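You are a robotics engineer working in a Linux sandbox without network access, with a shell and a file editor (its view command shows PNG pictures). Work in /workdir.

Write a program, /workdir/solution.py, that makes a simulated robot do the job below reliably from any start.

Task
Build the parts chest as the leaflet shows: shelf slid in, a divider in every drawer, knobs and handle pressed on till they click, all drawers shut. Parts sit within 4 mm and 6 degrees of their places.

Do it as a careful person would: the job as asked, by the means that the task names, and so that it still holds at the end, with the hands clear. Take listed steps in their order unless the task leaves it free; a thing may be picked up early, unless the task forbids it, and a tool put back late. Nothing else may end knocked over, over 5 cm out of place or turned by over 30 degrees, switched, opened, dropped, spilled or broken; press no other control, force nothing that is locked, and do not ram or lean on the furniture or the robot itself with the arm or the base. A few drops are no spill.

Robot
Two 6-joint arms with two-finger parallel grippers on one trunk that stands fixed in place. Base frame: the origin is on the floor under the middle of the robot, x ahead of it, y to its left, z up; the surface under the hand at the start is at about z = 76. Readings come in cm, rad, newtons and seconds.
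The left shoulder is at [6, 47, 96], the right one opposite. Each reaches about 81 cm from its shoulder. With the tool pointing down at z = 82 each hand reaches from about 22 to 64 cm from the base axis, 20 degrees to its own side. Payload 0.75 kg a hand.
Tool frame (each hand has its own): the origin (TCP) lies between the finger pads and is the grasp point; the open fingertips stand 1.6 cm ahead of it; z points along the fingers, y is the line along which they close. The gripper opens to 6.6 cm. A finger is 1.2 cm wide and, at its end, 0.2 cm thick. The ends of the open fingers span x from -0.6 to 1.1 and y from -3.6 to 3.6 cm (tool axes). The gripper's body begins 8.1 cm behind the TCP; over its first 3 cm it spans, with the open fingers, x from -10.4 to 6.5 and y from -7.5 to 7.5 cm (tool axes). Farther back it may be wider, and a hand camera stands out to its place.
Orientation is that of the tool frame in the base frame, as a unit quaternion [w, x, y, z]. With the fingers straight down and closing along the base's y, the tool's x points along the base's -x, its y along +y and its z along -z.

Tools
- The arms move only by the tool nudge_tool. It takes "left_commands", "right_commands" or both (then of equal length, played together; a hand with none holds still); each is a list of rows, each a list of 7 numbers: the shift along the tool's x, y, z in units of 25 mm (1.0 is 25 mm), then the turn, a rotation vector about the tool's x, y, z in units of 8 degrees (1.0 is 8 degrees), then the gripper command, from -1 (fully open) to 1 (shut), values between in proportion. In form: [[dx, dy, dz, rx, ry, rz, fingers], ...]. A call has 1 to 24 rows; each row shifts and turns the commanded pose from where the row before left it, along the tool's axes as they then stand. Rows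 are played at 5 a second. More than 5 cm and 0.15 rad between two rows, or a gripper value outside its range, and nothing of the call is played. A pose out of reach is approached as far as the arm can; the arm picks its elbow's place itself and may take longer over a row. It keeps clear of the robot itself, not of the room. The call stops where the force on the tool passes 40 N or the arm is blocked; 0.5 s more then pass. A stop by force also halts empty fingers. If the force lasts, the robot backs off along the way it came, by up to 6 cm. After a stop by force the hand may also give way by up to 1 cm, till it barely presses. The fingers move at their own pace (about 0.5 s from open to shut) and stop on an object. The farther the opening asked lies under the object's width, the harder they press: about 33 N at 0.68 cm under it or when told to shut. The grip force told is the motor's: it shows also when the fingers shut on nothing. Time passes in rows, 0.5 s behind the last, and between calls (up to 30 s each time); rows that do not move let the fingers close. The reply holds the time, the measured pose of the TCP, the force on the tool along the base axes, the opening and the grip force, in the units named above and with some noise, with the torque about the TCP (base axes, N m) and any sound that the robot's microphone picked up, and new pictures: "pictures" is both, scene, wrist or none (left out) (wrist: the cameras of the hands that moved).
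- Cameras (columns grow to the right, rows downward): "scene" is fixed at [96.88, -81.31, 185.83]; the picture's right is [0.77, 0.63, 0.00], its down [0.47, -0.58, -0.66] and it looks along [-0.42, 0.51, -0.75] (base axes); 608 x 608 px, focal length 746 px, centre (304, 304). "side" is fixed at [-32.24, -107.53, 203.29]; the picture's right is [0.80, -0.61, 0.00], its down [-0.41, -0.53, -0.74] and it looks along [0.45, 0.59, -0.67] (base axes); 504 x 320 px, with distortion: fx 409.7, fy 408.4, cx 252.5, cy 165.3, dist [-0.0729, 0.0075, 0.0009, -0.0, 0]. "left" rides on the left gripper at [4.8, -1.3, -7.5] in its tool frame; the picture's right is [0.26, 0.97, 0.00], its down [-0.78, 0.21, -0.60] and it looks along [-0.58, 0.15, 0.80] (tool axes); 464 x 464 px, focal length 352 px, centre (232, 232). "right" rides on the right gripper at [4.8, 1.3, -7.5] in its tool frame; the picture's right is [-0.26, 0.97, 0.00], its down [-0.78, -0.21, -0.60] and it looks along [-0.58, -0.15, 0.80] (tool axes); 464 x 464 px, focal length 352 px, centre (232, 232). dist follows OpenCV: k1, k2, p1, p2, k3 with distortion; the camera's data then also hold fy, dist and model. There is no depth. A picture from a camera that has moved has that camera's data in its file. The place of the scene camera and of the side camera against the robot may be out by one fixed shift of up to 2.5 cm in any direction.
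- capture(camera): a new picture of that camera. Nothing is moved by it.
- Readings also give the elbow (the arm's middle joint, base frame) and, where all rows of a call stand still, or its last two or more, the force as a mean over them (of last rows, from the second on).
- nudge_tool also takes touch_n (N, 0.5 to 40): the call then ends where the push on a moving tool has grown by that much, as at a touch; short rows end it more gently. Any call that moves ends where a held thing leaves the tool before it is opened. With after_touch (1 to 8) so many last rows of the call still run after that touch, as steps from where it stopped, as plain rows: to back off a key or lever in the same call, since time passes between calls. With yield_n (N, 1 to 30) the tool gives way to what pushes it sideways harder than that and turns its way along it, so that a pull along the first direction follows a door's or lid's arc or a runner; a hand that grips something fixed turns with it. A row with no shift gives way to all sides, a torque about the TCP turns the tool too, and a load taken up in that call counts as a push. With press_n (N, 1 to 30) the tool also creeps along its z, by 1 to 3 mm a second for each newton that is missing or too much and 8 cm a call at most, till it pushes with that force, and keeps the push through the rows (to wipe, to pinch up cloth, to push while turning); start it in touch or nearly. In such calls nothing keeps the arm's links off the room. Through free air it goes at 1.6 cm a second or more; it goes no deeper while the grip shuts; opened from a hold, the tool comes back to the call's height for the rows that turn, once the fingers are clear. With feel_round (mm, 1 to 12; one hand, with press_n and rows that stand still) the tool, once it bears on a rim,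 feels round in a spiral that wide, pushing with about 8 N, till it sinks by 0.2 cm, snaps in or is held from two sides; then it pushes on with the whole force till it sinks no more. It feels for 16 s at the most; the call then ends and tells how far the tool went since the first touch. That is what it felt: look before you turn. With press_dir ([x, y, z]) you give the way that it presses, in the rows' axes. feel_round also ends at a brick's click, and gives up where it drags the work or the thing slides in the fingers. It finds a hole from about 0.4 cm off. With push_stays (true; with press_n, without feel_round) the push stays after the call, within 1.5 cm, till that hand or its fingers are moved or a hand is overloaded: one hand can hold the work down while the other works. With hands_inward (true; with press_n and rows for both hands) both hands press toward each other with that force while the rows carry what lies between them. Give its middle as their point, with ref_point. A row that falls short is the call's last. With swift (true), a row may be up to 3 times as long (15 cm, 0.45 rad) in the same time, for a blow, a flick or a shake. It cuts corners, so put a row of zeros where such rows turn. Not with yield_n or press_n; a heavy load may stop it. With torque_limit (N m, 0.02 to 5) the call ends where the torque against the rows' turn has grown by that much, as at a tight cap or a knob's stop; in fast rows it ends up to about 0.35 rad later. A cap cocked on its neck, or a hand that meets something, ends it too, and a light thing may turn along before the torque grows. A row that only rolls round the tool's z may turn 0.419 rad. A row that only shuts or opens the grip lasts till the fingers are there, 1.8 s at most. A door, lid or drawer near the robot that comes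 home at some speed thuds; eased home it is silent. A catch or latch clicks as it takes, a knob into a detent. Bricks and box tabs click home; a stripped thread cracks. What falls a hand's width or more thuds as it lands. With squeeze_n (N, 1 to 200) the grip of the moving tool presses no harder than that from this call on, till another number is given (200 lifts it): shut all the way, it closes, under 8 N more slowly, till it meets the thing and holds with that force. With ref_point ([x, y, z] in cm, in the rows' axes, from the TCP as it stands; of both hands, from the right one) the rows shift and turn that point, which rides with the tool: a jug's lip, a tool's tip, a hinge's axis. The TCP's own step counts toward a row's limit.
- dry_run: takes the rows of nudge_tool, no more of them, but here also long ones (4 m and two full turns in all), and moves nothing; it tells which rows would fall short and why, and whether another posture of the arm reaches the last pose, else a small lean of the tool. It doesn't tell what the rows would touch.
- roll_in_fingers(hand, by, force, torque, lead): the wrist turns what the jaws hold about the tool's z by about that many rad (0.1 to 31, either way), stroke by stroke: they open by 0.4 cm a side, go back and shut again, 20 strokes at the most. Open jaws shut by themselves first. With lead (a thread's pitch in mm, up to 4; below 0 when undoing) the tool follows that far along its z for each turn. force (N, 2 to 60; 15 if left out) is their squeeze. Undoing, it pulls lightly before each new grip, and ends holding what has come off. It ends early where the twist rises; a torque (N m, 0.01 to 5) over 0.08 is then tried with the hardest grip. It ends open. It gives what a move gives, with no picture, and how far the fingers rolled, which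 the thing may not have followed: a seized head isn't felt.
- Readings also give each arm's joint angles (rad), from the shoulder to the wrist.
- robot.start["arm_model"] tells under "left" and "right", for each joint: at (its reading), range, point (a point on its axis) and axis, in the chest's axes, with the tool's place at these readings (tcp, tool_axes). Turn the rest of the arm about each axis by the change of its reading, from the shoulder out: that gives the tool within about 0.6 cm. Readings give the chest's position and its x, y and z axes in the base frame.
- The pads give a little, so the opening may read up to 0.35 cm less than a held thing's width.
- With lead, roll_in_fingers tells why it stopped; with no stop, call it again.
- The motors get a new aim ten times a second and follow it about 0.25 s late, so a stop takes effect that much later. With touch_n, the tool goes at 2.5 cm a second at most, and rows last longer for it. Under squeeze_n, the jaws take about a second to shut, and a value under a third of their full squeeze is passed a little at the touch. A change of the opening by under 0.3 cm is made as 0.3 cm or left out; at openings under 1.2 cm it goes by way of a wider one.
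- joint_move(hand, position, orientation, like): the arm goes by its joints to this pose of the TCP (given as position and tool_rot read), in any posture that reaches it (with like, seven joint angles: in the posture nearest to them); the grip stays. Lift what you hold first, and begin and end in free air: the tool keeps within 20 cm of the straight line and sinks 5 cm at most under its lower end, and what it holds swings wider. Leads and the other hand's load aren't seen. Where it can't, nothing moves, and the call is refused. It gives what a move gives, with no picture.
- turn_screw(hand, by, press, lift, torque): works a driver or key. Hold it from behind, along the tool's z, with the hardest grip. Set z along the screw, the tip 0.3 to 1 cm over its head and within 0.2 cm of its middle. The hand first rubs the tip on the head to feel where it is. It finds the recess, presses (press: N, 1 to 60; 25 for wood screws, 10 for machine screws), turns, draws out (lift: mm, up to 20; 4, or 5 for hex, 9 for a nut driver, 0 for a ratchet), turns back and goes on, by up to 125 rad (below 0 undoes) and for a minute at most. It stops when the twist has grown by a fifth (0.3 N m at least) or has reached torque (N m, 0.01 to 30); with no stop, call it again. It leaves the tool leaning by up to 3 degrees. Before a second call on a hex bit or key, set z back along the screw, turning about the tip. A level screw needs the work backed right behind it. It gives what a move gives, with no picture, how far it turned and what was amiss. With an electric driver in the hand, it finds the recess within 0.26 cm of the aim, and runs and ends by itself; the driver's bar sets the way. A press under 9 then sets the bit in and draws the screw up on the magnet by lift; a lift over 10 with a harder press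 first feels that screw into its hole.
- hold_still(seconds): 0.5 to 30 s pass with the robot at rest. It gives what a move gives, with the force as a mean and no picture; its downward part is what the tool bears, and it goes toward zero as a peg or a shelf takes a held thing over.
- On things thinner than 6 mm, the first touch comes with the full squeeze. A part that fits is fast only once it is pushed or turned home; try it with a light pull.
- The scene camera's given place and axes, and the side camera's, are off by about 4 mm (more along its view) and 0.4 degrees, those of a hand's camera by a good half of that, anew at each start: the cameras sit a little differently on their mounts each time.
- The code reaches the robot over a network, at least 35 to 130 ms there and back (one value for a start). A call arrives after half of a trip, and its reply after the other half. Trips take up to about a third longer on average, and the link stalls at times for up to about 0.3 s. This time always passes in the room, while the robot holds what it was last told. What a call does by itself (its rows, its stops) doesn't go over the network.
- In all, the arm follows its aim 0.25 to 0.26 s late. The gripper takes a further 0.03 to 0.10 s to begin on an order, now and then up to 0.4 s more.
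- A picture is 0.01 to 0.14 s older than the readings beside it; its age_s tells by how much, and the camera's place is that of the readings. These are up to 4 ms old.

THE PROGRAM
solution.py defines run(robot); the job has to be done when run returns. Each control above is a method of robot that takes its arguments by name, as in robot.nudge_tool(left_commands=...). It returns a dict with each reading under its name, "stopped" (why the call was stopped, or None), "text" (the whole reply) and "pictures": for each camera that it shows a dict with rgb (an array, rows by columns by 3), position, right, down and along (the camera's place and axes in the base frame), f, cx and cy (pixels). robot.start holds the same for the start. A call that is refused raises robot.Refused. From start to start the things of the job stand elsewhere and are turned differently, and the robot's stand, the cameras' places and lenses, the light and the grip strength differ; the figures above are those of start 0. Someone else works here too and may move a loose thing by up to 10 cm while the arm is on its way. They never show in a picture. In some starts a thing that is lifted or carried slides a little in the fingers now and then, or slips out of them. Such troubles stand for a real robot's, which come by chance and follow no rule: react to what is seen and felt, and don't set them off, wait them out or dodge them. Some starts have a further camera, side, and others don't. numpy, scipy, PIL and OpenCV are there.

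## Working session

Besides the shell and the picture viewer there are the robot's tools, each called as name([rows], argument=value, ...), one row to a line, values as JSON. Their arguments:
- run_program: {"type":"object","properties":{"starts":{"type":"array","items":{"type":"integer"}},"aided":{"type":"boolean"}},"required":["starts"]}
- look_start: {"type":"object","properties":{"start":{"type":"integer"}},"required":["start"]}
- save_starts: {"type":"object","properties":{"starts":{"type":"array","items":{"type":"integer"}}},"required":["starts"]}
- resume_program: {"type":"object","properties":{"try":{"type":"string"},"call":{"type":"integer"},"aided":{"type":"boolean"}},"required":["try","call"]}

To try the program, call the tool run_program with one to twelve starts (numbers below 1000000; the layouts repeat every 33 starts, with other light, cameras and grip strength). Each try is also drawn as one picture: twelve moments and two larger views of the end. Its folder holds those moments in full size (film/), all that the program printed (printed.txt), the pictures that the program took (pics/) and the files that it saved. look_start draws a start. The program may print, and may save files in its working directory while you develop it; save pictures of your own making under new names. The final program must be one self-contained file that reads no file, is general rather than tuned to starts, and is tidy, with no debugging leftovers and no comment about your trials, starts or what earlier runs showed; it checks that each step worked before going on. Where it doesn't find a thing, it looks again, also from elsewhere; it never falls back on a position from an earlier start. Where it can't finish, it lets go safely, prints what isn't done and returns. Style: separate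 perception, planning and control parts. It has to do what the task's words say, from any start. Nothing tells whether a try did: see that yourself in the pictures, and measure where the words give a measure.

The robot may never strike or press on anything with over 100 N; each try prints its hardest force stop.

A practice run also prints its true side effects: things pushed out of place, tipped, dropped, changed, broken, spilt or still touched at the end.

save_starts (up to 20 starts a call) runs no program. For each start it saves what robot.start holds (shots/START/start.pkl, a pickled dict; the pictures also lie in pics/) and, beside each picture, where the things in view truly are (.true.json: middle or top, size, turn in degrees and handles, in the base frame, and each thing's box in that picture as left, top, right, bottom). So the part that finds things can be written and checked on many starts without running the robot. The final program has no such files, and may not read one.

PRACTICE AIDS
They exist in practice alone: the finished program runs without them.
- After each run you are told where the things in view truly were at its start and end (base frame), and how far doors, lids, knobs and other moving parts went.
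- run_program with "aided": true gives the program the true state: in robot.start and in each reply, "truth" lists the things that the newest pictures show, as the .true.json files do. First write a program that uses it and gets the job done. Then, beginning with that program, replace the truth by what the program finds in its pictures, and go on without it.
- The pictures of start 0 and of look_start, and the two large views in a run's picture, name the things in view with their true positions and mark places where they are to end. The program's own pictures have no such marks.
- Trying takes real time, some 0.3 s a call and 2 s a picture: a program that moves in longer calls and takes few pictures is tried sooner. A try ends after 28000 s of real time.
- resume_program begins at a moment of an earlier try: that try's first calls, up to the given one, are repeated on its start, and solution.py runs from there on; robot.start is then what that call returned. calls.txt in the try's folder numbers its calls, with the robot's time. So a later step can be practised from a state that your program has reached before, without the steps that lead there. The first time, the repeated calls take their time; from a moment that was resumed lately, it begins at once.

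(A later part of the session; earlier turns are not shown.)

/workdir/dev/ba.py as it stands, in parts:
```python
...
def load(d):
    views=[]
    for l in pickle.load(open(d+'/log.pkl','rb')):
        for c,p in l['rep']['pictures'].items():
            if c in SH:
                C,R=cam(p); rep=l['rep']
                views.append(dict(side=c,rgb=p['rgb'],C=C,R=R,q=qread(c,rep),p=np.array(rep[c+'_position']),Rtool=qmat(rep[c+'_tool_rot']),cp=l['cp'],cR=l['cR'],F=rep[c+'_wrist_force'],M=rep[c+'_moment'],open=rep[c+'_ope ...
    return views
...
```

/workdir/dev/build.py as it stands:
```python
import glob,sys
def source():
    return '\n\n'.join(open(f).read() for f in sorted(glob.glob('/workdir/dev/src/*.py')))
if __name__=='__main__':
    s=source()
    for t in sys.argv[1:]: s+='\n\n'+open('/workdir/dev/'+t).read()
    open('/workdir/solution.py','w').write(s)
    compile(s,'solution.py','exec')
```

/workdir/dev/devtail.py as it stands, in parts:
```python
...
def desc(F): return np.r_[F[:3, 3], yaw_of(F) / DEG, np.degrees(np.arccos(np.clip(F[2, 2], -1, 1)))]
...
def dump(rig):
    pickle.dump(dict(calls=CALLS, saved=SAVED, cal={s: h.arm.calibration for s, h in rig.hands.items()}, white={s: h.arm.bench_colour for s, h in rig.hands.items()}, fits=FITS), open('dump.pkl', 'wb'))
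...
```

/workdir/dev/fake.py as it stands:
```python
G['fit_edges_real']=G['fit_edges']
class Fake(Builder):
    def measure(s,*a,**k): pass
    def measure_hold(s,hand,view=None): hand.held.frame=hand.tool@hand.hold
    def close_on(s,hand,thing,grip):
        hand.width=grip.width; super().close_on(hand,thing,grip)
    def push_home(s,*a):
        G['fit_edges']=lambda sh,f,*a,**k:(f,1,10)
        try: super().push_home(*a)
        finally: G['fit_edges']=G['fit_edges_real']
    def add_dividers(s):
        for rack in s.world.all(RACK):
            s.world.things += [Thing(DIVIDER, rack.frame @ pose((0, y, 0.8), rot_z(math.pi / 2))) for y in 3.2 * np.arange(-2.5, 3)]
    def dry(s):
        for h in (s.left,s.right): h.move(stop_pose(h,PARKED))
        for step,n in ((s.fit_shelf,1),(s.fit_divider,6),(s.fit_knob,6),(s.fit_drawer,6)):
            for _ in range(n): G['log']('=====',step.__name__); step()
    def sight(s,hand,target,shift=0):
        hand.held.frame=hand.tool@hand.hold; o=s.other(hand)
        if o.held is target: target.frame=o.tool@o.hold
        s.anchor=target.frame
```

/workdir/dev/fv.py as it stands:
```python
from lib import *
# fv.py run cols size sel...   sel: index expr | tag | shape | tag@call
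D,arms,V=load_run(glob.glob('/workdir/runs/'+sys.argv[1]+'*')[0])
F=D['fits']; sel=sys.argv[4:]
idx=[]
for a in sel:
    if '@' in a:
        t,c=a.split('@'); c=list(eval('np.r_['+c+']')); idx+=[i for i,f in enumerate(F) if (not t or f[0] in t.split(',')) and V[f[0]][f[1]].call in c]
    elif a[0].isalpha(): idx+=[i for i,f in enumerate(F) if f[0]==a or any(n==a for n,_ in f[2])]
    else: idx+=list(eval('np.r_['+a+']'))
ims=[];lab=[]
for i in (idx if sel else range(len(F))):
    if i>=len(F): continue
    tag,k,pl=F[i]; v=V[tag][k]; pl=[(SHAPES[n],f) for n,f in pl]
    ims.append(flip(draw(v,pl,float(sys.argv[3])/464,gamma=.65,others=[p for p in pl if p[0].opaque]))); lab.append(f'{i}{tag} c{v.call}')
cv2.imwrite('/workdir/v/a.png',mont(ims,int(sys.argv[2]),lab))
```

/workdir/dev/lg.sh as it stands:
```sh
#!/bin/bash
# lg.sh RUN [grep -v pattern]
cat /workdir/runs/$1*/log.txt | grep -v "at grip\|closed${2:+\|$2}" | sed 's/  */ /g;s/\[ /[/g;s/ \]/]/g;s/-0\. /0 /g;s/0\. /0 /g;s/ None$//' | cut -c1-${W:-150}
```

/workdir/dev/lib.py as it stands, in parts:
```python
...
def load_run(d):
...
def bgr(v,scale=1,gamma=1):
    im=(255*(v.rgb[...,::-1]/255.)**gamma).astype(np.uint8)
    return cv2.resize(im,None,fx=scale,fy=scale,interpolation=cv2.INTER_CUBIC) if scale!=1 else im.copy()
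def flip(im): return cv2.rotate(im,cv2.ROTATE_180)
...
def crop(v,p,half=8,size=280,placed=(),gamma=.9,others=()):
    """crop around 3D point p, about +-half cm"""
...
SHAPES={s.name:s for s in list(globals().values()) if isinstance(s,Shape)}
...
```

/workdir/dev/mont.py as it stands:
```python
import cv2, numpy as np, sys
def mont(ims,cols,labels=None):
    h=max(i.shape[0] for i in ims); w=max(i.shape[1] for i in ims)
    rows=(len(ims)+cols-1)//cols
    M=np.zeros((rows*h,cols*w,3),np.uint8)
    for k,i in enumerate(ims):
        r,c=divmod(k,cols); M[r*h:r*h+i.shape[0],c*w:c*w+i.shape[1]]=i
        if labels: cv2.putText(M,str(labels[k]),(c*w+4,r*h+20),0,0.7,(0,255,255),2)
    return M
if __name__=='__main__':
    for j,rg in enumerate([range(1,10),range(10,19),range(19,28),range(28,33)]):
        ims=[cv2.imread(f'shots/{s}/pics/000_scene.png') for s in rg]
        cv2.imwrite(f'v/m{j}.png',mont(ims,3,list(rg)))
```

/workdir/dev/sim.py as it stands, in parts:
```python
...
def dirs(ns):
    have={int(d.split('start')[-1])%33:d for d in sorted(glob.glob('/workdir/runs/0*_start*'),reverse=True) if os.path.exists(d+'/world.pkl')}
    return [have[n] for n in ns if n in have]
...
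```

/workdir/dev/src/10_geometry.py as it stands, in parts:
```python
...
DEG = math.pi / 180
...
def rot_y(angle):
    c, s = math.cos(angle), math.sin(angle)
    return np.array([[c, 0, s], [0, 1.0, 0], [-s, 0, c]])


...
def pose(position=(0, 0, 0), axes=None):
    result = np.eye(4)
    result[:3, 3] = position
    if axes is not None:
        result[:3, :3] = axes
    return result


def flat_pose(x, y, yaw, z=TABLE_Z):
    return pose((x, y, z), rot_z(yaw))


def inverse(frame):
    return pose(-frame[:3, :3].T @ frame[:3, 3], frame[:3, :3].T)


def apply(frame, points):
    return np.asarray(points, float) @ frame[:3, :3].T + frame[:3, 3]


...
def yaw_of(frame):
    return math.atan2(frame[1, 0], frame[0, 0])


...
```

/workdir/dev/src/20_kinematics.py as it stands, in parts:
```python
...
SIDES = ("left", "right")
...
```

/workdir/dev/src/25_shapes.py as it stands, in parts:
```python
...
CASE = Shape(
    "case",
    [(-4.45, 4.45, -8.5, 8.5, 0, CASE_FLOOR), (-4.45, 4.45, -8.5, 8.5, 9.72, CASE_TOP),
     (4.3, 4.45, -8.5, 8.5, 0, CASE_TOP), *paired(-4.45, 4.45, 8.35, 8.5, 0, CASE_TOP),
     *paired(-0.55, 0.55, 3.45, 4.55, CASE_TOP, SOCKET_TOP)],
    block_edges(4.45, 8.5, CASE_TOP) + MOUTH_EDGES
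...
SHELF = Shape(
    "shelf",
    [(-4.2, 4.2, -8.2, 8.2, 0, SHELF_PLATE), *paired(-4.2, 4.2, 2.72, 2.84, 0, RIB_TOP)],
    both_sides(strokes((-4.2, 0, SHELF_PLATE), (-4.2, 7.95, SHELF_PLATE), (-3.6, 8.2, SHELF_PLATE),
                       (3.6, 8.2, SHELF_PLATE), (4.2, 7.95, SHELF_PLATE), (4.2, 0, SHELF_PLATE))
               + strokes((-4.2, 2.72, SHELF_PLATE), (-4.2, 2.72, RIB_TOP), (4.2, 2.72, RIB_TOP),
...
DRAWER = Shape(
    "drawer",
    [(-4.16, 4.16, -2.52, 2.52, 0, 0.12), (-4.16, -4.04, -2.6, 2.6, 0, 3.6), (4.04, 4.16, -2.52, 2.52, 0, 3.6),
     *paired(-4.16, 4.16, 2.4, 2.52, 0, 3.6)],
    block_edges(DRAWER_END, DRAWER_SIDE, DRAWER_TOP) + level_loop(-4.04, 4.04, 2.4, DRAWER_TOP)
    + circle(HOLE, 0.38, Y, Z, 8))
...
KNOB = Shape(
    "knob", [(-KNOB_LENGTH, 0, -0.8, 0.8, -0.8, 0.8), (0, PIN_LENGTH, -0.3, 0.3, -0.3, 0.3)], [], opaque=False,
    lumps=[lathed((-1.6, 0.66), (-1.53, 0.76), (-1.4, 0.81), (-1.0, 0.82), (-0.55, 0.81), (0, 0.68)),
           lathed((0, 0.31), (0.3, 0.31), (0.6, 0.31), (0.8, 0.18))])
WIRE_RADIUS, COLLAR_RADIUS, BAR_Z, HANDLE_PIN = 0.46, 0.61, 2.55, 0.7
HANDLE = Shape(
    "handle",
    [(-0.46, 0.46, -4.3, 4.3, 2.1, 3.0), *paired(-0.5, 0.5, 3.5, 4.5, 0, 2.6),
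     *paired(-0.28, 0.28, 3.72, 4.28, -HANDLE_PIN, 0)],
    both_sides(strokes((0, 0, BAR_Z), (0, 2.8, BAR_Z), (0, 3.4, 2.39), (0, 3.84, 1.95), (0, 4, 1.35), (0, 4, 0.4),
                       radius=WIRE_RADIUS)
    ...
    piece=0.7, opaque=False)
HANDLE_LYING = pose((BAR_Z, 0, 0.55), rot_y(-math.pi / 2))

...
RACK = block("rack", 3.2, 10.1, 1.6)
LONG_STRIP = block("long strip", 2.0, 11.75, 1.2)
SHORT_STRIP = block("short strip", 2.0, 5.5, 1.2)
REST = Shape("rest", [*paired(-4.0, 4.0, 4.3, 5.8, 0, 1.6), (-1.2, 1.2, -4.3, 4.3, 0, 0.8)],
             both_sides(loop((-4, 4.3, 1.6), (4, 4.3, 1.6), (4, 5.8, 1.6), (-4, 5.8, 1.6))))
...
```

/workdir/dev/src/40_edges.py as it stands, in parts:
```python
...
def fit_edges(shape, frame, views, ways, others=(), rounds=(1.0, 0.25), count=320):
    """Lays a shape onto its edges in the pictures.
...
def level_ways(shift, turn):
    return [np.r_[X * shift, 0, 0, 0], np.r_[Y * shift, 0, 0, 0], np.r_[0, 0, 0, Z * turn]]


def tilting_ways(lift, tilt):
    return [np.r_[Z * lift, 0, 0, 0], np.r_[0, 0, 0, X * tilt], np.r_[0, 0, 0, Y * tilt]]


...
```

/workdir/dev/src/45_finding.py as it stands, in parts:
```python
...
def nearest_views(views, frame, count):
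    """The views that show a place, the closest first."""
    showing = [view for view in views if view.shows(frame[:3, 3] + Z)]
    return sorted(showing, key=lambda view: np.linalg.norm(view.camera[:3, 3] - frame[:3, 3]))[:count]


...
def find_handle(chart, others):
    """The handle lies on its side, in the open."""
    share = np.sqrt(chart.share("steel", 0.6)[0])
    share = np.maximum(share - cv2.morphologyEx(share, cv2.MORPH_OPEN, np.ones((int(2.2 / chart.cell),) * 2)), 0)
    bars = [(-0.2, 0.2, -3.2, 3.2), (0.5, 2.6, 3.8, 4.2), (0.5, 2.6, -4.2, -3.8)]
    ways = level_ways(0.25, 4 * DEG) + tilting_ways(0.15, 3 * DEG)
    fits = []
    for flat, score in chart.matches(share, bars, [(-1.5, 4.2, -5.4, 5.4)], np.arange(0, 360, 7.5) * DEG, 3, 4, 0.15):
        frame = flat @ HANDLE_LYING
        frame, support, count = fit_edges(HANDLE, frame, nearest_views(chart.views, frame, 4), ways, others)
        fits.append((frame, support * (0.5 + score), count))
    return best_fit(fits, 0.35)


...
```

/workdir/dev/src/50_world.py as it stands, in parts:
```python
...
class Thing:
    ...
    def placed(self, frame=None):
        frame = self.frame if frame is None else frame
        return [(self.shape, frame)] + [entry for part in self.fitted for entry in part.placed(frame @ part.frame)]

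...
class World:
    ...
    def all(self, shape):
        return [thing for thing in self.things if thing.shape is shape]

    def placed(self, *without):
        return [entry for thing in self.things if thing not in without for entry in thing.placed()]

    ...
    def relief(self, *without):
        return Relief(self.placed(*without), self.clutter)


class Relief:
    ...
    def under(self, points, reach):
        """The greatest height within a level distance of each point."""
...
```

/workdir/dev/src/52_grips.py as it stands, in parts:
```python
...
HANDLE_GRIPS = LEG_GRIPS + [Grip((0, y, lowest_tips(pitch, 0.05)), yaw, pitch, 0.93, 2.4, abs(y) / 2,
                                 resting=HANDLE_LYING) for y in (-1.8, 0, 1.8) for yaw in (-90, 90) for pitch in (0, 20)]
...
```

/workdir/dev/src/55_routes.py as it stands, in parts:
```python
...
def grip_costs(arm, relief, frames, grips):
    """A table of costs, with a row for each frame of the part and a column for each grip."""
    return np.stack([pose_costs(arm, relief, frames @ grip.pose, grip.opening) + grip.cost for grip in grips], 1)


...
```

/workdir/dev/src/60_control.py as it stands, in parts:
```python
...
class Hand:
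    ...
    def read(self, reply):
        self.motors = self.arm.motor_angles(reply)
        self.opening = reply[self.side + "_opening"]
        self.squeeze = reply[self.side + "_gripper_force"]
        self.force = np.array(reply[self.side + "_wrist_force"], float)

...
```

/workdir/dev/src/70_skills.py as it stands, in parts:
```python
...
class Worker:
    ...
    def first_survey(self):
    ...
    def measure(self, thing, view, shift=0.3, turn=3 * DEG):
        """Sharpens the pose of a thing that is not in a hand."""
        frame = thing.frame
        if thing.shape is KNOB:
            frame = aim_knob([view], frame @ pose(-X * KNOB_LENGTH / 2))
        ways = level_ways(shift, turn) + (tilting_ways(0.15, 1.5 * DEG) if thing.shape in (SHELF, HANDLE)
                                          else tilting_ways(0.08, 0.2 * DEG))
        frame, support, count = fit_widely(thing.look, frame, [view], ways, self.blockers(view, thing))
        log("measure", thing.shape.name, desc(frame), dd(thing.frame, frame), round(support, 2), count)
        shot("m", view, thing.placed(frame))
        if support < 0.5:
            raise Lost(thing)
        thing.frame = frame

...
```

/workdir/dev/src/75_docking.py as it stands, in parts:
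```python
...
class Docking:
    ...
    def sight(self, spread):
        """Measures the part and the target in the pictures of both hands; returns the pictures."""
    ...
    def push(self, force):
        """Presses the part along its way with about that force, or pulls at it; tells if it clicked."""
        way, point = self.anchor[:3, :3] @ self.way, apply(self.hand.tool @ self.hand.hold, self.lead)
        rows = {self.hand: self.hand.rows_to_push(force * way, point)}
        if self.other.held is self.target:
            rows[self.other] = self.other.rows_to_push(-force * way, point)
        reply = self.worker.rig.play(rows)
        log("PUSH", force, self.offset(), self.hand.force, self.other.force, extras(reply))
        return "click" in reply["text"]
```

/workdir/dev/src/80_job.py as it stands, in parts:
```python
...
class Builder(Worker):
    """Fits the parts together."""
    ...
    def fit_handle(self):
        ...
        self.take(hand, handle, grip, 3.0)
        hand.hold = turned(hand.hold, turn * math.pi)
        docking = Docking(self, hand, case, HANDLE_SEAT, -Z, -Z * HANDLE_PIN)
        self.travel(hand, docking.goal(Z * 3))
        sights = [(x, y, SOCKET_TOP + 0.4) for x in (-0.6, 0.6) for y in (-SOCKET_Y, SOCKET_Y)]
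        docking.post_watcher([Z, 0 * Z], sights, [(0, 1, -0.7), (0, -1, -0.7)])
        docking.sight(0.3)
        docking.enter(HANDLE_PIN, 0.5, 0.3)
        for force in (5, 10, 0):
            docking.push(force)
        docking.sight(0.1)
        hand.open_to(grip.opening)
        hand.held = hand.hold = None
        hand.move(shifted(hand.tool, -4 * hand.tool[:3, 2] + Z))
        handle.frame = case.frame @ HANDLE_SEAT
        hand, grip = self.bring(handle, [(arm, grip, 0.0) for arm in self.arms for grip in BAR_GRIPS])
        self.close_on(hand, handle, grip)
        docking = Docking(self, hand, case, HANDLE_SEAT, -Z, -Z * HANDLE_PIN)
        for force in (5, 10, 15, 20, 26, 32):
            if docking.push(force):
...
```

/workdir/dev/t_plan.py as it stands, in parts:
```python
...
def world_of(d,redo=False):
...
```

View /workdir/runs/018_start11/film.png

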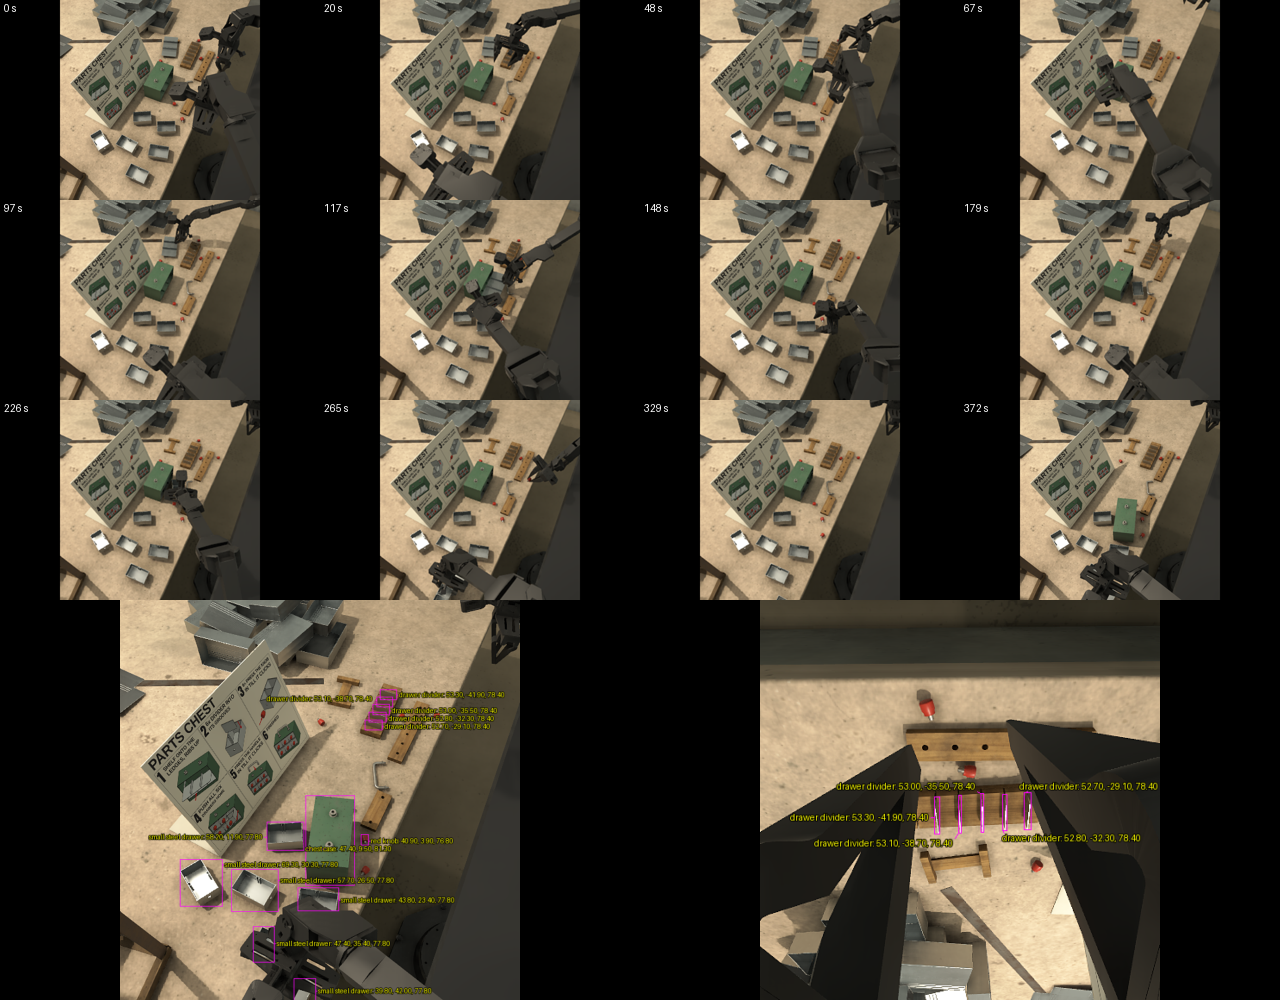

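```bash
cd /workdir/dev && W=170 ./lg.sh 018_start11 '^  \|trust\|steer\|sighting d.* left\|sighting divider\|sighting knob left .0\. 0\. 0\.' | awk '/fit_divider/{f=1} f' | head -70
```

```text
[62] ===== fit_divider
[62] TAKE drawer left [-2.6 0 1.4] 0 42 0.0
[64] measure drawer [46.16 11.5 75.99 28.1 0.32] [0.06 -0.06 -0.01 -0.05 0.31 -0.2] 0.98 73
[70] hold drawer [-0.06 0.05 0.04 -0.24 0.87 0.46] 0.88 73 5.1
[70] PUT drawer [50.25 -10 76. -60 0.]
[72] hold drawer [0 0.09 0.03 0.25 -0.74 1.07] 0.9 73 5.1
[76] TAKE divider right [0 0 2.1] -90 15 0.0
[77] measure divider [53.91 -44.91 76.75 92.83 0.22] [0.04 0.28 -0.05 0 0.22 -0.55] 0.96 30
[82] hold divider [0 -0.04 0.03 -0.34 -0.24 0.32] 0.88 18 0.09
[84] WATCH [-21.65 0.79 17.71]
[86] sighting drawer right [-0.09 -0.01 -0.07 0.78 0.04 -0.97] 0.93 43
[86] SIGHT divider lead [0.26 0.34 5.66] rot [0.92 -0.87 0.23] ERR [-0.1 -0.02 -0.02]
[86] FACING [9.2 7.6]
[87] sighting drawer right [0.01 0.03 -0.01 0.48 -0.05 -0.] 0.93 43
[87] SIGHT divider lead [0.27 0.34 5.65] rot [0.87 -1.02 0.16] ERR [-0.04 0.07 0.07]
[94] sighting drawer right [0 -0.04 -0.07 0.29 0.04 0.15] 0.87 47
[94] SIGHT divider lead [-0.01 -0.06 4.16] rot [-0.43 0 -0.45] ERR [-0.02 0.01 -0.02]
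[102] sighting drawer right [0.02 0.12 -0.01 0.22 -0.04 0.24] 0.95 42
[102] SIGHT divider lead [-0.05 0.02 2.44] rot [-0.46 0.29 -0.79] ERR [-0.01 -0.05 -0.04]
[102] ENTERED 1.04 of 1.3 [-0.05 0.02 0.]
[104] sighting drawer right [0 0.09 0.02 0.39 -0.07 0.15] 0.99 38
[104] SIGHT divider lead [0.04 0.22 0.08] rot [0.48 0.16 -0.22] ERR [-0.02 0.18 0.]
[104] DOWN [0.04 0.22 0.08]
[107] measure drawer [50.22 -9.97 75.91 -60.6 0.59] [-0.06 -0.06 -0.13 0.37 0.07 -0.26] 0.9 80
[107] DIVIDER (0.8670730590820312, 21) [0.01 -0.06 0.08]
[107] TAKE drawer left [-2.6 0 1.4] 0 42 0.0
[109] measure drawer [50.28 -10.11 75.96 -60.65 0.48] [0.15 -0.01 0.05 -0.16 0.1 -0.04] 0.93 93
[117] hold drawer [0.1 0.1 0.19 -0.6 -0.51 1.33] 0.88 89 5.1
[117] PUT drawer [48.25 46. 76. -90 0.]
[119] hold drawer [0.01 -0.08 -0.08 -0.42 0.88 -1.52] 0.87 89 5.1
[123] ===== fit_knob
[123] MEET 4.501774739175007 [38. 8. 80.5 75. 0.] [0 0 0 -30 0 0.]
[123] TAKE knob right [-0.7 0 -0.41] 0 22 0.0
[124] measure knob [54.38 -50.11 76.83 35.33 0.01] [-0.03 0.08 0.03 -0.01 0 2.23] 0.97 38
[129] hold knob [-0.07 -0.01 0.18 0.05 0.39 -0.45] 0.97 36 1.53
[131] TAKE drawer left [2.3 0 1.4] 0 -20 0.0
[132] measure drawer [48.17 45.58 76.03 -89.38 0.08] [0.06 -0.03 0.03 0.07 0.05 0.92] 0.83 62
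[138] hold drawer [-0.42 -0.1 0.28 -0.84 6.91 1.] 0.71 92 5.1
[141] hold drawer [-0.13 0.01 0.27 0.64 0.65 -0.07] 0.65 92 5.1
[143] sighting knob left [0.19 0.22 -0.08 0 0.13 -0.15] 0.31 46
[143] sighting knob right [0.33 0 -0.04 0.04 0.62 -0.12] 0.96 30
[143] sighting drawer right [0.19 0.25 -0.66 -0.52 -4.86 -0.21] 0.81 47
[143] SIGHT knob lead [-3.57 -0.28 0.79] rot [-0.91 0.72 -0.23] ERR [-4.56 3.79 6.1]
[147] sighting knob left [0.15 0.03 -0.05 0.04 0.73 -0.62] 0.22 44
[147] sighting knob right [-0.01 0 0.02 0.04 -0.48 -0.26] 1.0 30
[147] sighting drawer right [0.1 -0.01 -0.07 -0.27 -4.92 0.09] 0.89 45
[147] SIGHT knob lead [-2.2 -0.04 0.26] rot [-0.21 0.82 0.37] ERR [-3.19 4.02 5.57]
[149] sighting knob left [-0.09 0.02 -0.04 0.01 -0.97 0.1] 0.29 31
[149] sighting knob right [0 0 0.01 -0.02 -0.25 -0.2] 1.0 30
[149] sighting drawer right [0.27 -0.02 -0.07 -0.4 -4.29 -0.81] 0.9 41
[149] SIGHT knob lead [-1.59 -0.02 0.29] rot [-0.01 1.58 1.29] ERR [-2.29 4.15 5.24]
[156] sighting knob left [0.42 -0.05 -0.31 0.05 1.56 -0.15] 0.28 16
[156] sighting knob right [-0.01 0 0.01 -0.02 -0.37 -0.24] 1.0 30
[156] sighting drawer right [0.22 -0.01 -0.03 -0.06 -2.01 -0.51] 0.9 41
[156] SIGHT knob lead [-0.52 0 -0.33] rot [0.18 0.09 0.21] ERR [-1.17 4.3 4.47]
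[156] ENTERED 0.28 of 0.6 [0 0 -0.33]
[158] sighting knob left [0.03 0.06 0.12 0.05 -0.41 -0.11] 0.31 28
[158] sighting knob right [0 0 0 0.01 -0.27 -0.23] 1.0 31
[158] sighting drawer right [0.52 -0.01 -0.11 0.15 -2.46 -0.32] 0.96 54
[158] SIGHT knob lead [-1.87 -0.01 -0.21] rot [-0.45 0.99 1.73] ERR [-2.44 4.34 4.5]
[162] sighting knob left [-0.1 -0.03 0.1 -0.06 0.52 -0.24] 0.3 29
[162] sighting knob right [0 0 0 -0.01 -0.15 -0.11] 0.99 31
[162] sighting drawer right [0.16 0.01 -0.02 -0.31 -0.45 0.59] 0.85 41
[162] SIGHT knob lead [-1.56 -0.06 0.09] rot [0.43 0.08 -0.35] ERR [-2.12 4.3 4.77]
[167] sighting knob left [0.29 -0.06 -0.38 -0.02 1.58 -0.18] 0.23 17
[167] sighting knob right [0 0 0 0.05 -0.23 -0.16] 1.0 30
[167] sighting drawer right [0.03 -0.11 0 -0.24 -0.33 -0.17] 0.9 39
[167] SIGHT knob lead [-0.29 0.09 -0.13] rot [0.19 0.01 -0.06] ERR [-0.84 4.43 4.44]
[167] ENTERED 0.51 of 0.6 [0 0.09 -0.13]
[168] PUSH 5 [-0.2 0.25 -0.09] [-4. -10.1 2.3] [3.2 1.8 0.1] []
```

```bash
cd /workdir/dev && grep "PUSH" ../runs/018_start11/log.txt | cut -c1-170; python3 fv.py 018_start11 4 320 h@138,141,182,207 o,w@147,169:176 m@202
```

```text
[168] PUSH 5 [-0.2   0.25 -0.09] [ -4.  -10.1   2.3] [3.2 1.8 0.1] []
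[169] PUSH 10 [-0.2   0.26 -0.11] [ -3.5 -11.6   0.7] [5.7 8.1 2.1] []
[170] PUSH 15 [-0.2   0.26 -0.11] [ -5.3 -16.2   0.4] [ 5.3 13.9  2.3] []
[171] PUSH 20 [-0.19  0.3  -0.12] [ -6.6 -22.2  -1.2] [ 7.  18.2  2.3] []
[172] PUSH 26 [-0.08  0.42 -0.19] [ -7.7 -29.6  -2.2] [10.4 22.3  3.5] []
[173] PUSH 32 [ 0.05  0.4  -0.16] [-0.9 -1.9  0.3] [ 0.1 -1.7  0.1] ['stopped in row 3 (left hand): the arm was blocked; the commanded pose is now the measured one']
[174] PUSH 0 [ 0.02  0.41 -0.16] [ 0.3 -0.4 -0.7] [ 0.3 -0.3 -0.9] []
[176] PUSH -4 [-1.31  0.51 -0.03] [-0.6  0.3  0.5] [ 1.  -1.2 -0.6] []
[177] PUSH 0 [-0.79  0.11 -0.08] [-0.5 -2.5  1.2] [-2.7  3.7  0.6] []
```

View /workdir/v/a.png

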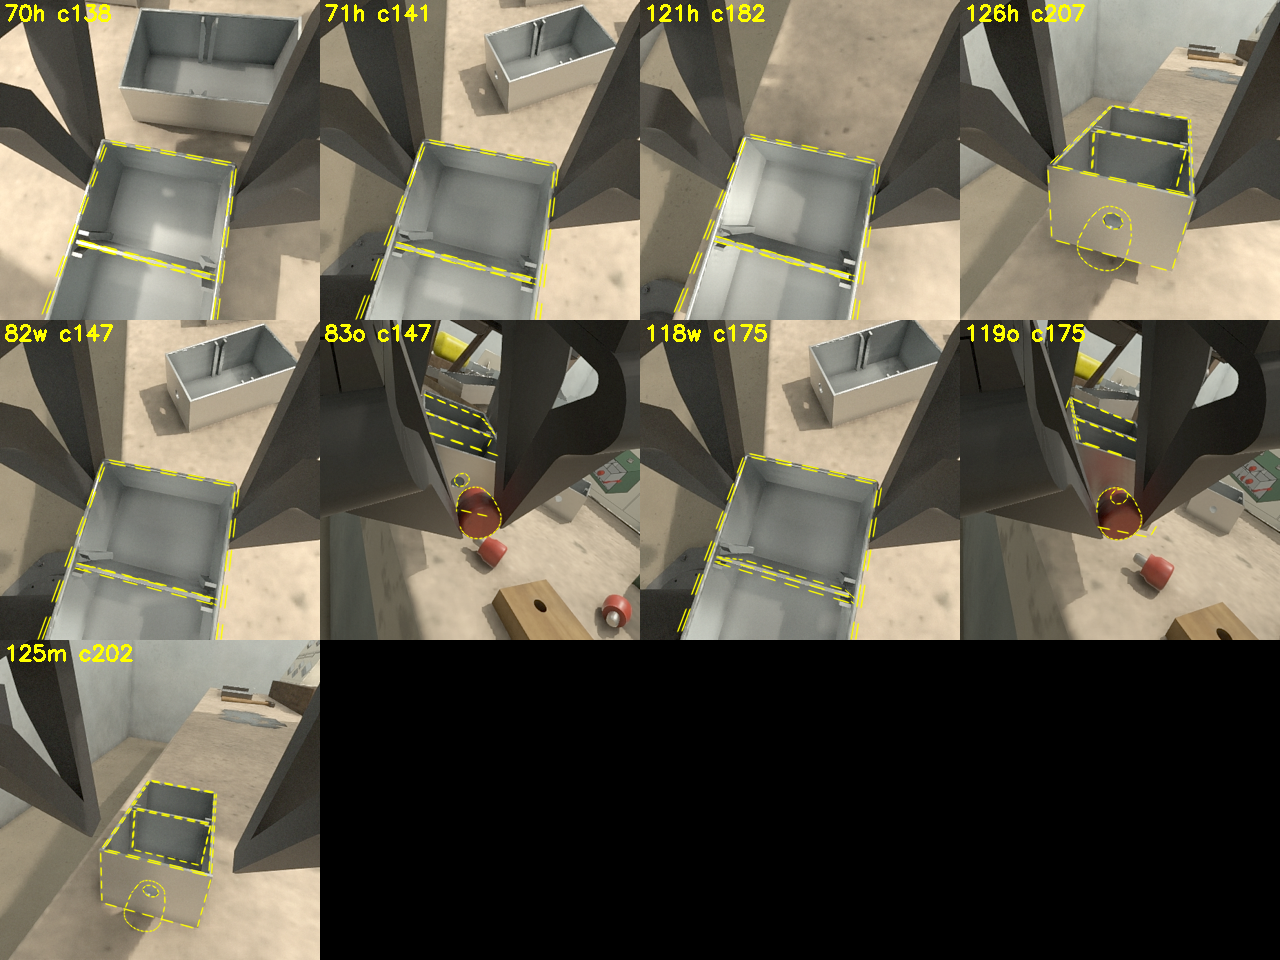

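```bash
cd /workdir/dev && cat > t_calls.py <<'E'
from lib import *
D=pickle.load(open(glob.glob('/workdir/runs/'+sys.argv[1]+'*')[0]+'/dump.pkl','rb'))
for i in eval('np.r_['+sys.argv[2]+']'):
    if i>len(D['calls']): break
    n,kw,r=D['calls'][i-1]
    for s in SIDES:
        if s+'_commands' in kw: print(i,s[0],len(kw[s+'_commands']),r['clock'],r[s+'_position'],r[s+'_opening'],r[s+'_gripper_force'],r[s+'_wrist_force'],r['stopped'] or '',[l[:60] for l in r['text'].splitlines() if 'heard' in l] or '')
E
python3 t_calls.py 018_start11 203:212; python3 - <<'E'
import sys; sys.path.insert(0,'/workdir/dev')
from lib import *
D=pickle.load(open('/workdir/runs/018_start11/dump.pkl','rb'))
print(np.array(D['calls'][208][1]['left_commands']).round(2)[:8])
print(D['calls'][208][2]['text'][:300])
E
python3 - <<'E'
import sys; sys.path.insert(0,'/workdir/dev')
from lib import *
D,arms,V=load_run('/workdir/runs/018_start11')
ims=[flip(bgr(v,1,.6))[190:400,130:330] for v in V['o'] if 149<=v.call<=175]
D,arms,V=load_run('/workdir/runs/018_start4')
ims+=[flip(bgr(v,1,.6))[190:400,130:330] for v in V['o'] if 157<=v.call<=177]
cv2.imwrite('/workdir/v/a.png',mont([cv2.resize(i,None,fx=1.3,fy=1.3,interpolation=cv2.INTER_CUBIC) for i in ims],5,range(20)))
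E
```

```text
203 l 2 361.1 [41.08, 42.44, 81.7] 6.18 0.0 [0.4, -1.1, 2.8]  
204 l 1 362.0 [40.79, 42.64, 81.69] 6.18 0.1 [5.9, -2.7, -4.3]  
205 l 4 363.4 [40.75, 43.13, 79.3] 6.18 0.1 [1.7, -1.0, 3.0]  
206 l 1 364.9 [40.71, 43.18, 79.27] 5.1 33.5 [0.7, -1.7, 4.6]  
207 l 4 366.4 [40.44, 43.32, 80.99] 5.1 33.3 [-0.6, -0.4, -5.4]  
208 r 15 370.1 [30.0, -38.79, 104.17] 3.18 0.1 [3.8, 2.8, 1.5]  
209 l 24 372.0 [40.36, 43.67, 92.83] 0.0 20.1 [1.4, 0.2, 1.0] stopped in row 5 (left hand): the held thing left the tool; the commanded pose is now the measured one 
[[-0.58  0.01 -1.06 -0.01 -0.02 -0.04  1.  ]
 [-0.58 -0.   -1.04 -0.01 -0.03 -0.04  1.  ]
 [-0.58 -0.   -1.04 -0.01 -0.03 -0.04  1.  ]
 [-0.58 -0.   -1.04 -0.01 -0.02 -0.04  1.  ]
 [ 0.    0.    0.    0.    0.    0.    1.  ]
 [ 1.32  0.01 -0.39  0.25 -0.08  0.76  1.  ]
 [ 1.17 -0.13 -0.64  0.33 -0.01  0.64  1.  ]
 [ 1.16 -0.26 -0.63  0.34 -0.01  0.64  1.  ]]
clock: 372.0
left_position: [40.36, 43.67, 92.83]
left_tool_rot: [0.177, -0.665, 0.707, 0.162]
left_wrist_force: [1.4, 0.2, 1.0]
left_moment: [-0.04, 0.03, -0.04]
left_opening: 0.0
left_gripper_force: 20.1
left_joint angles: [0.36, 0.127, 0.0, 1.95, -0.49, 1.251, 2.068]
left_elbow: [15.1, 43.6, 125.
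```

View /workdir/v/a.png

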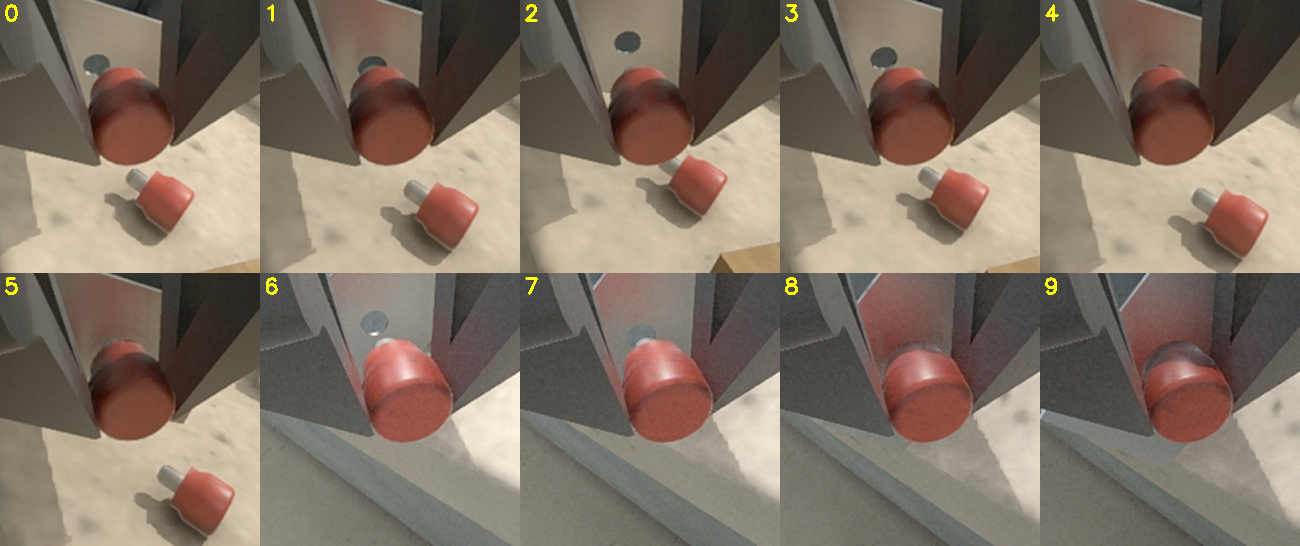

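```bash
cd /workdir/dev
sed -n 60,90p lib.py; ls -d ../runs/0*/ | wc -l; ls ../runs/*/world.pkl | tr '\n' ' '; cat > t_worlds.py <<'E'
from t_plan import *
for d in sys.argv[1:]:
    w,arms=world_of(d,True); print(d[-10:],{s.name[:5]:len(w.all(s)) for s in (CASE,SHELF,DRAWER,KNOB,HANDLE,RACK,LONG_STRIP,SHORT_STRIP,REST)},flush=True)
E
ls -d ../runs/009* ../runs/017*; grep -h "HOME" ../runs/018_*/log.txt
```

```text
    c,d=v.project(np.array(p,float)); r=half*v.focal/d; k=size/(2*r)
    M=np.array([[k,0,size/2-k*c[0]],[0,k,size/2-k*c[1]]])
    im=cv2.warpAffine(bgr(v,1,gamma),M,(size,size),flags=cv2.INTER_CUBIC)
    for sh,F in placed:
        P,S=seen_pieces(sh,F,v,Solids([(sh,F)]*sh.opaque+list(others)))
        for a,b in zip(v.project(P-S*.25)[0],v.project(P+S*.25)[0]):
            cv2.line(im,tuple(((a*k+M[:,2])*16).astype(int).tolist()),tuple(((b*k+M[:,2])*16).astype(int).tolist()),(0,255,255),1,cv2.LINE_AA,4)
    return flip(im)
SHAPES={s.name:s for s in list(globals().values()) if isinstance(s,Shape)}
def things_of(d): return [(SHAPES[n],F) for n,F in pickle.load(open(d+'/things.pkl','rb'))]
44
../runs/008_start0/world.pkl ../runs/008_start1/world.pkl ../runs/008_start10/world.pkl ../runs/008_start11/world.pkl ../runs/008_start2/world.pkl ../runs/008_start3/world.pkl ../runs/008_start4/world.pkl ../runs/008_start5/world.pkl ../runs/008_start6/world.pkl ../runs/008_start7/world.pkl ../runs/008_start8/world.pkl ../runs/008_start9/world.pkl ../runs/011_start4/world.pkl ../runs/009_start0
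../runs/009_start12
../runs/009_start13
../runs/009_start14
../runs/017_start11
../runs/017_start15
../runs/017_start16
../runs/017_start17
../runs/017_start18
../runs/017_start19
../runs/017_start20
../runs/017_start21
../runs/017_start22
../runs/017_start23
[62] HOME [-0.05  0.03  0.09  0.    0.    0.  ] 0.954728364944458 58 [-0.04  0.1   0.02]
[71] HOME [-0.06 -0.1   0.1   0.    0.    0.  ] 0.9270535111427307 58 [ 0.02 -0.12  0.02]
[252] HOME [-0.09 -0.11  0.05  0.    0.    0.  ] 0.7441184520721436 73 [-0.1  -0.12  0.1 ]
```

```bash
cd /workdir/dev && (python3 t_worlds.py ../runs/009_start1[234] ../runs/017_start1[56] > /tmp/w1.txt 2>&1 &) ; python3 t_worlds.py ../runs/017_start1[789] ../runs/017_start2[0123] 2>&1 | grep -v "'case': 1, 'shelf': 1, 'drawe': 6, 'knob': 6, 'handl': 1, 'rack': 1, 'long ': 1, 'short': 1, 'rest': 1"; cat /tmp/w1.txt | grep -v "'case': 1, 'shelf': 1, 'drawe': 6, 'knob': 6, 'handl': 1, 'rack': 1, 'long ': 1, 'short': 1, 'rest': 1"
cat > t_h.py <<'E'
from sim import *
ims=[];lab=[]
for d in dirs(range(33)):
    w,arms=world_of(d); n=int(d.split('start')[-1])
    if not w.all(HANDLE): print(n,'no handle'); continue
    t=w.all(HANDLE)[0]; R=w.relief(t)
    c=[grip_costs(a,R,t.frame[None],HANDLE_GRIPS)[0] for a in arms.values()]
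    F=t.frame@inverse(HANDLE_LYING)
    print(n,desc(F).round(1),'under',R.under(apply(t.frame,HANDLE.underside),0).max().round(1),'leg',np.round([x[:8].min() for x in c],1),'bar',np.round([x[8:].min() for x in c],1))
E
python3 t_h.py
```

```text
17_start17 {'case': 1, 'shelf': 1, 'drawe': 6, 'knob': 5, 'handl': 1, 'rack': 1, 'long ': 1, 'short': 1, 'rest': 1}
Traceback (most recent call last):
  File "/workdir/dev/t_worlds.py", line 3, in <module>
    w,arms=world_of(d,True); print(d[-10:],{s.name[:5]:len(w.all(s)) for s in (CASE,SHELF,DRAWER,KNOB,HANDLE,RACK,LONG_STRIP,SHORT_STRIP,REST)},flush=True)
           ~~~~~~~~^^^^^^^^
  File "/workdir/dev/t_plan.py", line 5, in world_of
    D,arms,V=load_run(d); T,e,c=find_things(V['tour'])
                                            ~^^^^^^^^
KeyError: 'tour'
0 [ 56.7  -5.8  75.7 -87.2   1. ] under 0.0 leg [inf inf] bar [inf inf]
1 [  40.7   -4.6   75.8 -108.1    0.3] under 0.0 leg [inf inf] bar [inf inf]
2 [ 44.7 -16.5  76.   77.3   2.8] under 0.0 leg [inf 0.1] bar [inf  0.]
3 [ 42.6  15.8  76.  -65.    1.6] under 0.0 leg [0.9 inf] bar [ 0. inf]
4 [  49.     5.8   76.  -167.2    0.7] under 0.0 leg [inf inf] bar [inf inf]
5 [ 41.7 -15.9  75.7  86.2   4.1] under 0.0 leg [inf inf] bar [inf inf]
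6 [37.5 -8.4 75.7 19.4  5.5] under 1.2 leg [inf inf] bar [inf inf]
7 [ 36.9 -18.6  75.6 168.9   5.2] under 0.0 leg [inf inf] bar [inf inf]
8 [ 40.7  16.1  75.8 -90.5   3.2] under 0.0 leg [ 0. inf] bar [inf inf]
9 [46.4 -7.  75.8 49.6  2.6] under 0.0 leg [inf inf] bar [inf inf]
10 [53.6 11.6 75.5 73.3  4. ] under 0.0 leg [inf inf] bar [inf inf]
11 [  46.1  -14.8   75.4 -152.5    8.8] under 0.0 leg [inf inf] bar [inf inf]
12 [ 38.3   7.3  75.7 171.    6.5] under 0.0 leg [inf inf] bar [inf inf]
13 [42.1 -4.3 75.9 73.7  1.1] under 0.0 leg [inf inf] bar [inf inf]
14 [  48.9    0.4   75.9 -164.9    1.1] under 0.0 leg [inf inf] bar [inf inf]
17 [ 38.6 -31.2  75.5 162.    4.5] under 0.0 leg [inf inf] bar [inf inf]
18 [ 38.2   9.8  75.8 -28.6   3.9] under 1.2 leg [inf inf] bar [inf inf]
19 [ 40.8  -6.4  76.  134.3   2.4] under 1.2 leg [inf inf] bar [inf 0.3]
```

```bash
cd /workdir/dev && python3 t_worlds.py ../runs/017_start2[123] | grep -v "'case': 1, 'shelf': 1, 'drawe': 6, 'knob': 6, 'handl': 1, 'rack': 1, 'long ': 1, 'short': 1, 'rest': 1"; cat /tmp/w1.txt | cut -c1-120; cat > t_crop.py <<'E'
from sim import *
# t_crop.py shape half layouts
sh=SHAPES[sys.argv[1]]; ims=[];lab=[]
for d in dirs(eval('np.r_['+sys.argv[3]+']')):
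    w,_=world_of(d); D,arms,V=load_run(d); n=int(d.split('start')[-1])
    for t in w.all(sh):
        for v in nearest_views(V['tour'],t.frame,int(sys.argv[4]) if len(sys.argv)>4 else 2):
            ims.append(crop(v,apply(t.frame,sh.middle),float(sys.argv[2]),210,t.placed())); lab.append(n)
cv2.imwrite('../v/a.png',mont(ims,6,lab))
E
python3 t_crop.py handle 7 5,6,7,10,11,12,17,18,19
```

```text
09_start12 {'case': 1, 'shelf': 1, 'drawe': 6, 'knob': 6, 'handl': 1, 'rack': 1, 'long ': 1, 'short': 1, 'rest': 1}
09_start13 {'case': 1, 'shelf': 1, 'drawe': 6, 'knob': 6, 'handl': 1, 'rack': 1, 'long ': 1, 'short': 1, 'rest': 1}
09_start14 {'case': 1, 'shelf': 1, 'drawe': 6, 'knob': 6, 'handl': 1, 'rack': 1, 'long ': 1, 'short': 1, 'rest': 1}
17_start15 {'case': 1, 'shelf': 1, 'drawe': 6, 'knob': 6, 'handl': 1, 'rack': 1, 'long ': 1, 'short': 1, 'rest': 1}
17_start16 {'case': 1, 'shelf': 1, 'drawe': 6, 'knob': 6, 'handl': 1, 'rack': 1, 'long ': 1, 'short': 1, 'rest': 1}
```

View /workdir/v/a.png

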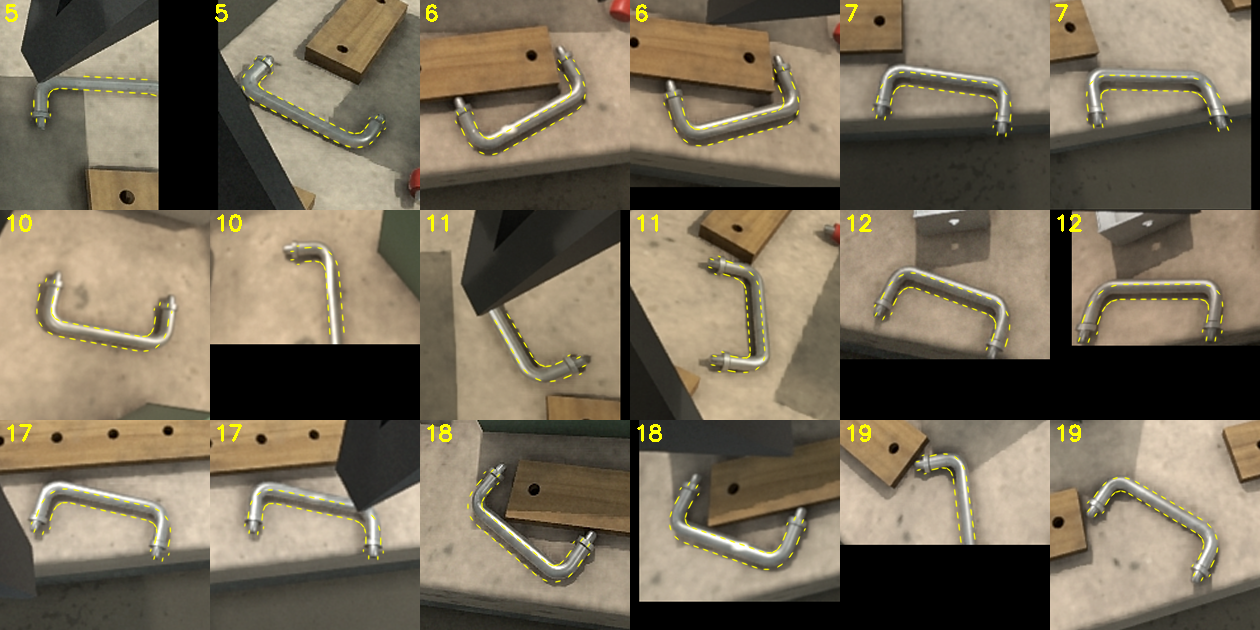

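```bash
cd /workdir/dev && python3 - <<'E'
import re
def sub(f,a,b,n=1):
    s=open(f).read(); assert a in s,(f,a); open(f,'w').write(s.replace(a,b,n))
sub('src/25_shapes.py',"HANDLE_LYING = pose((BAR_Z, 0, 0.55), rot_y(-math.pi / 2))","HANDLE_LYING = pose((BAR_Z, 0, 0.62), rot_y(-93.5 * DEG))")
sub('src/45_finding.py',"    ways = level_ways(0.25, 4 * DEG) + tilting_ways(0.15, 3 * DEG)\n","    ways = level_ways(0.25, 4 * DEG)\n")
sub('src/70_skills.py',"if thing.shape in (SHELF, HANDLE)","if thing.shape is SHELF")
sub('src/75_docking.py','return "click" in reply["text"]','return "snap" in reply["text"]')
sub('src/80_job.py','''        for force in (5, 10, 0):
            docking.push(force)
        docking.sight(0.1)
''','''        for force in (5, 10, 14, 18, 22):
            if docking.push(force):
                break
        docking.push(0)
        docking.sight(0.1)
''')
E
cat > sub.py <<'E'
def sub(f,a,b,n=1):
    f='/workdir/dev/'+f; s=open(f).read(); assert a in s,(f,a); open(f,'w').write(s.replace(a,b,n))
E
cat > t_h2.py <<'E'
from sim import *
for d in dirs(range(33)):
    T,e,c,cal=pickle.load(open(d+'/world.pkl','rb')); D,arms,V=load_run(d); out=[]
    for n,F in T:
        if n=='handle':
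            G=F@inverse(HANDLE_LYING); F=flat_pose(G[0,3],G[1,3],yaw_of(G))@HANDLE_LYING
            F=fit_edges(HANDLE,F,nearest_views(V['tour'],F,4),level_ways(.25,4*DEG))[0]
        out.append((n,F))
    pickle.dump((out,e,c,cal),open(d+'/world.pkl','wb'))
E
python3 t_h2.py; python3 t_h.py | sed 's/  */ /g'
```

```text
0 [ 56.6 -5.8 76. -87.4 0. ] under 0.0 leg [inf inf] bar [inf inf]
1 [ 40.7 -4.6 76. -109.5 0. ] under 0.0 leg [1.6 3.6] bar [2.2 1. ]
2 [ 44.7 -16.4 76. 76.9 0. ] under 0.0 leg [inf 0.] bar [inf 0.]
3 [ 42.4 15.7 76. -63.7 0. ] under 0.0 leg [ 1. inf] bar [ 0. inf]
4 [ 49.1 5.8 76. -167.1 0. ] under 0.0 leg [inf inf] bar [inf inf]
5 [ 41.7 -16.2 76. 87.2 0. ] under 0.0 leg [inf 0.1] bar [inf 0.]
6 [37.8 -8.5 76. 20.2 0. ] under 1.2 leg [inf 1.2] bar [3.7 2.1]
7 [ 36.8 -18.5 76. 169.7 0. ] under 0.0 leg [inf 0.] bar [inf 0.]
8 [ 40.7 16.2 76. -89.8 0. ] under 0.0 leg [0.1 inf] bar [ 0. inf]
9 [46.4 -7. 76. 49.8 0. ] under 0.0 leg [inf 0.4] bar [inf 2.2]
10 [53.4 11.6 76. 73.1 0. ] under 0.0 leg [inf inf] bar [inf inf]
11 [ 46. -14.9 76. -153.2 0. ] under 0.0 leg [inf inf] bar [inf 0.3]
12 [ 38.3 7.3 76. 171.5 0. ] under 0.0 leg [1.4 inf] bar [0.4 2.2]
13 [42. -4.3 76. 73.6 0. ] under 0.0 leg [inf 0.1] bar [2.5 1.1]
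14 [ 49. 0.5 76. -163.5 0. ] under 0.0 leg [inf inf] bar [2.7 inf]
15 [ 66.7 6.8 76. -179.6 0. ] under 3.7 leg [inf inf] bar [inf inf]
16 [42. 10. 76. 19.4 0. ] under 0.0 leg [ 0. inf] bar [ 1. inf]
17 [ 38.6 -31.1 76. 162.4 0. ] under 0.0 leg [inf 0.] bar [inf 1.2]
18 [ 38.2 9.9 76. -28.4 0. ] under 1.2 leg [1.5 inf] bar [4.9 7. ]
19 [ 40.8 -6.5 76. 133.3 0. ] under 1.2 leg [inf 0.2] bar [inf 0.1]
21 [ 41.9 34. 76. -176.5 0. ] under 0.0 leg [ 0. inf] bar [ 0. inf]
22 [ 63.5 -20.3 76. 171.5 0. ] under 0.0 leg [inf inf] bar [inf inf]
23 [ 46.3 -15.3 76. 8.1 0. ] under 0.0 leg [inf 0.] bar [inf 0.9]
```

```bash
cd /workdir/dev && cat > e10.py <<'E'
def experiment(rig):
    b = Builder(rig); b.first_survey(); b.fit_handle()
E
python3 build.py devtail.py e10.py
```

```text
(no output)
```

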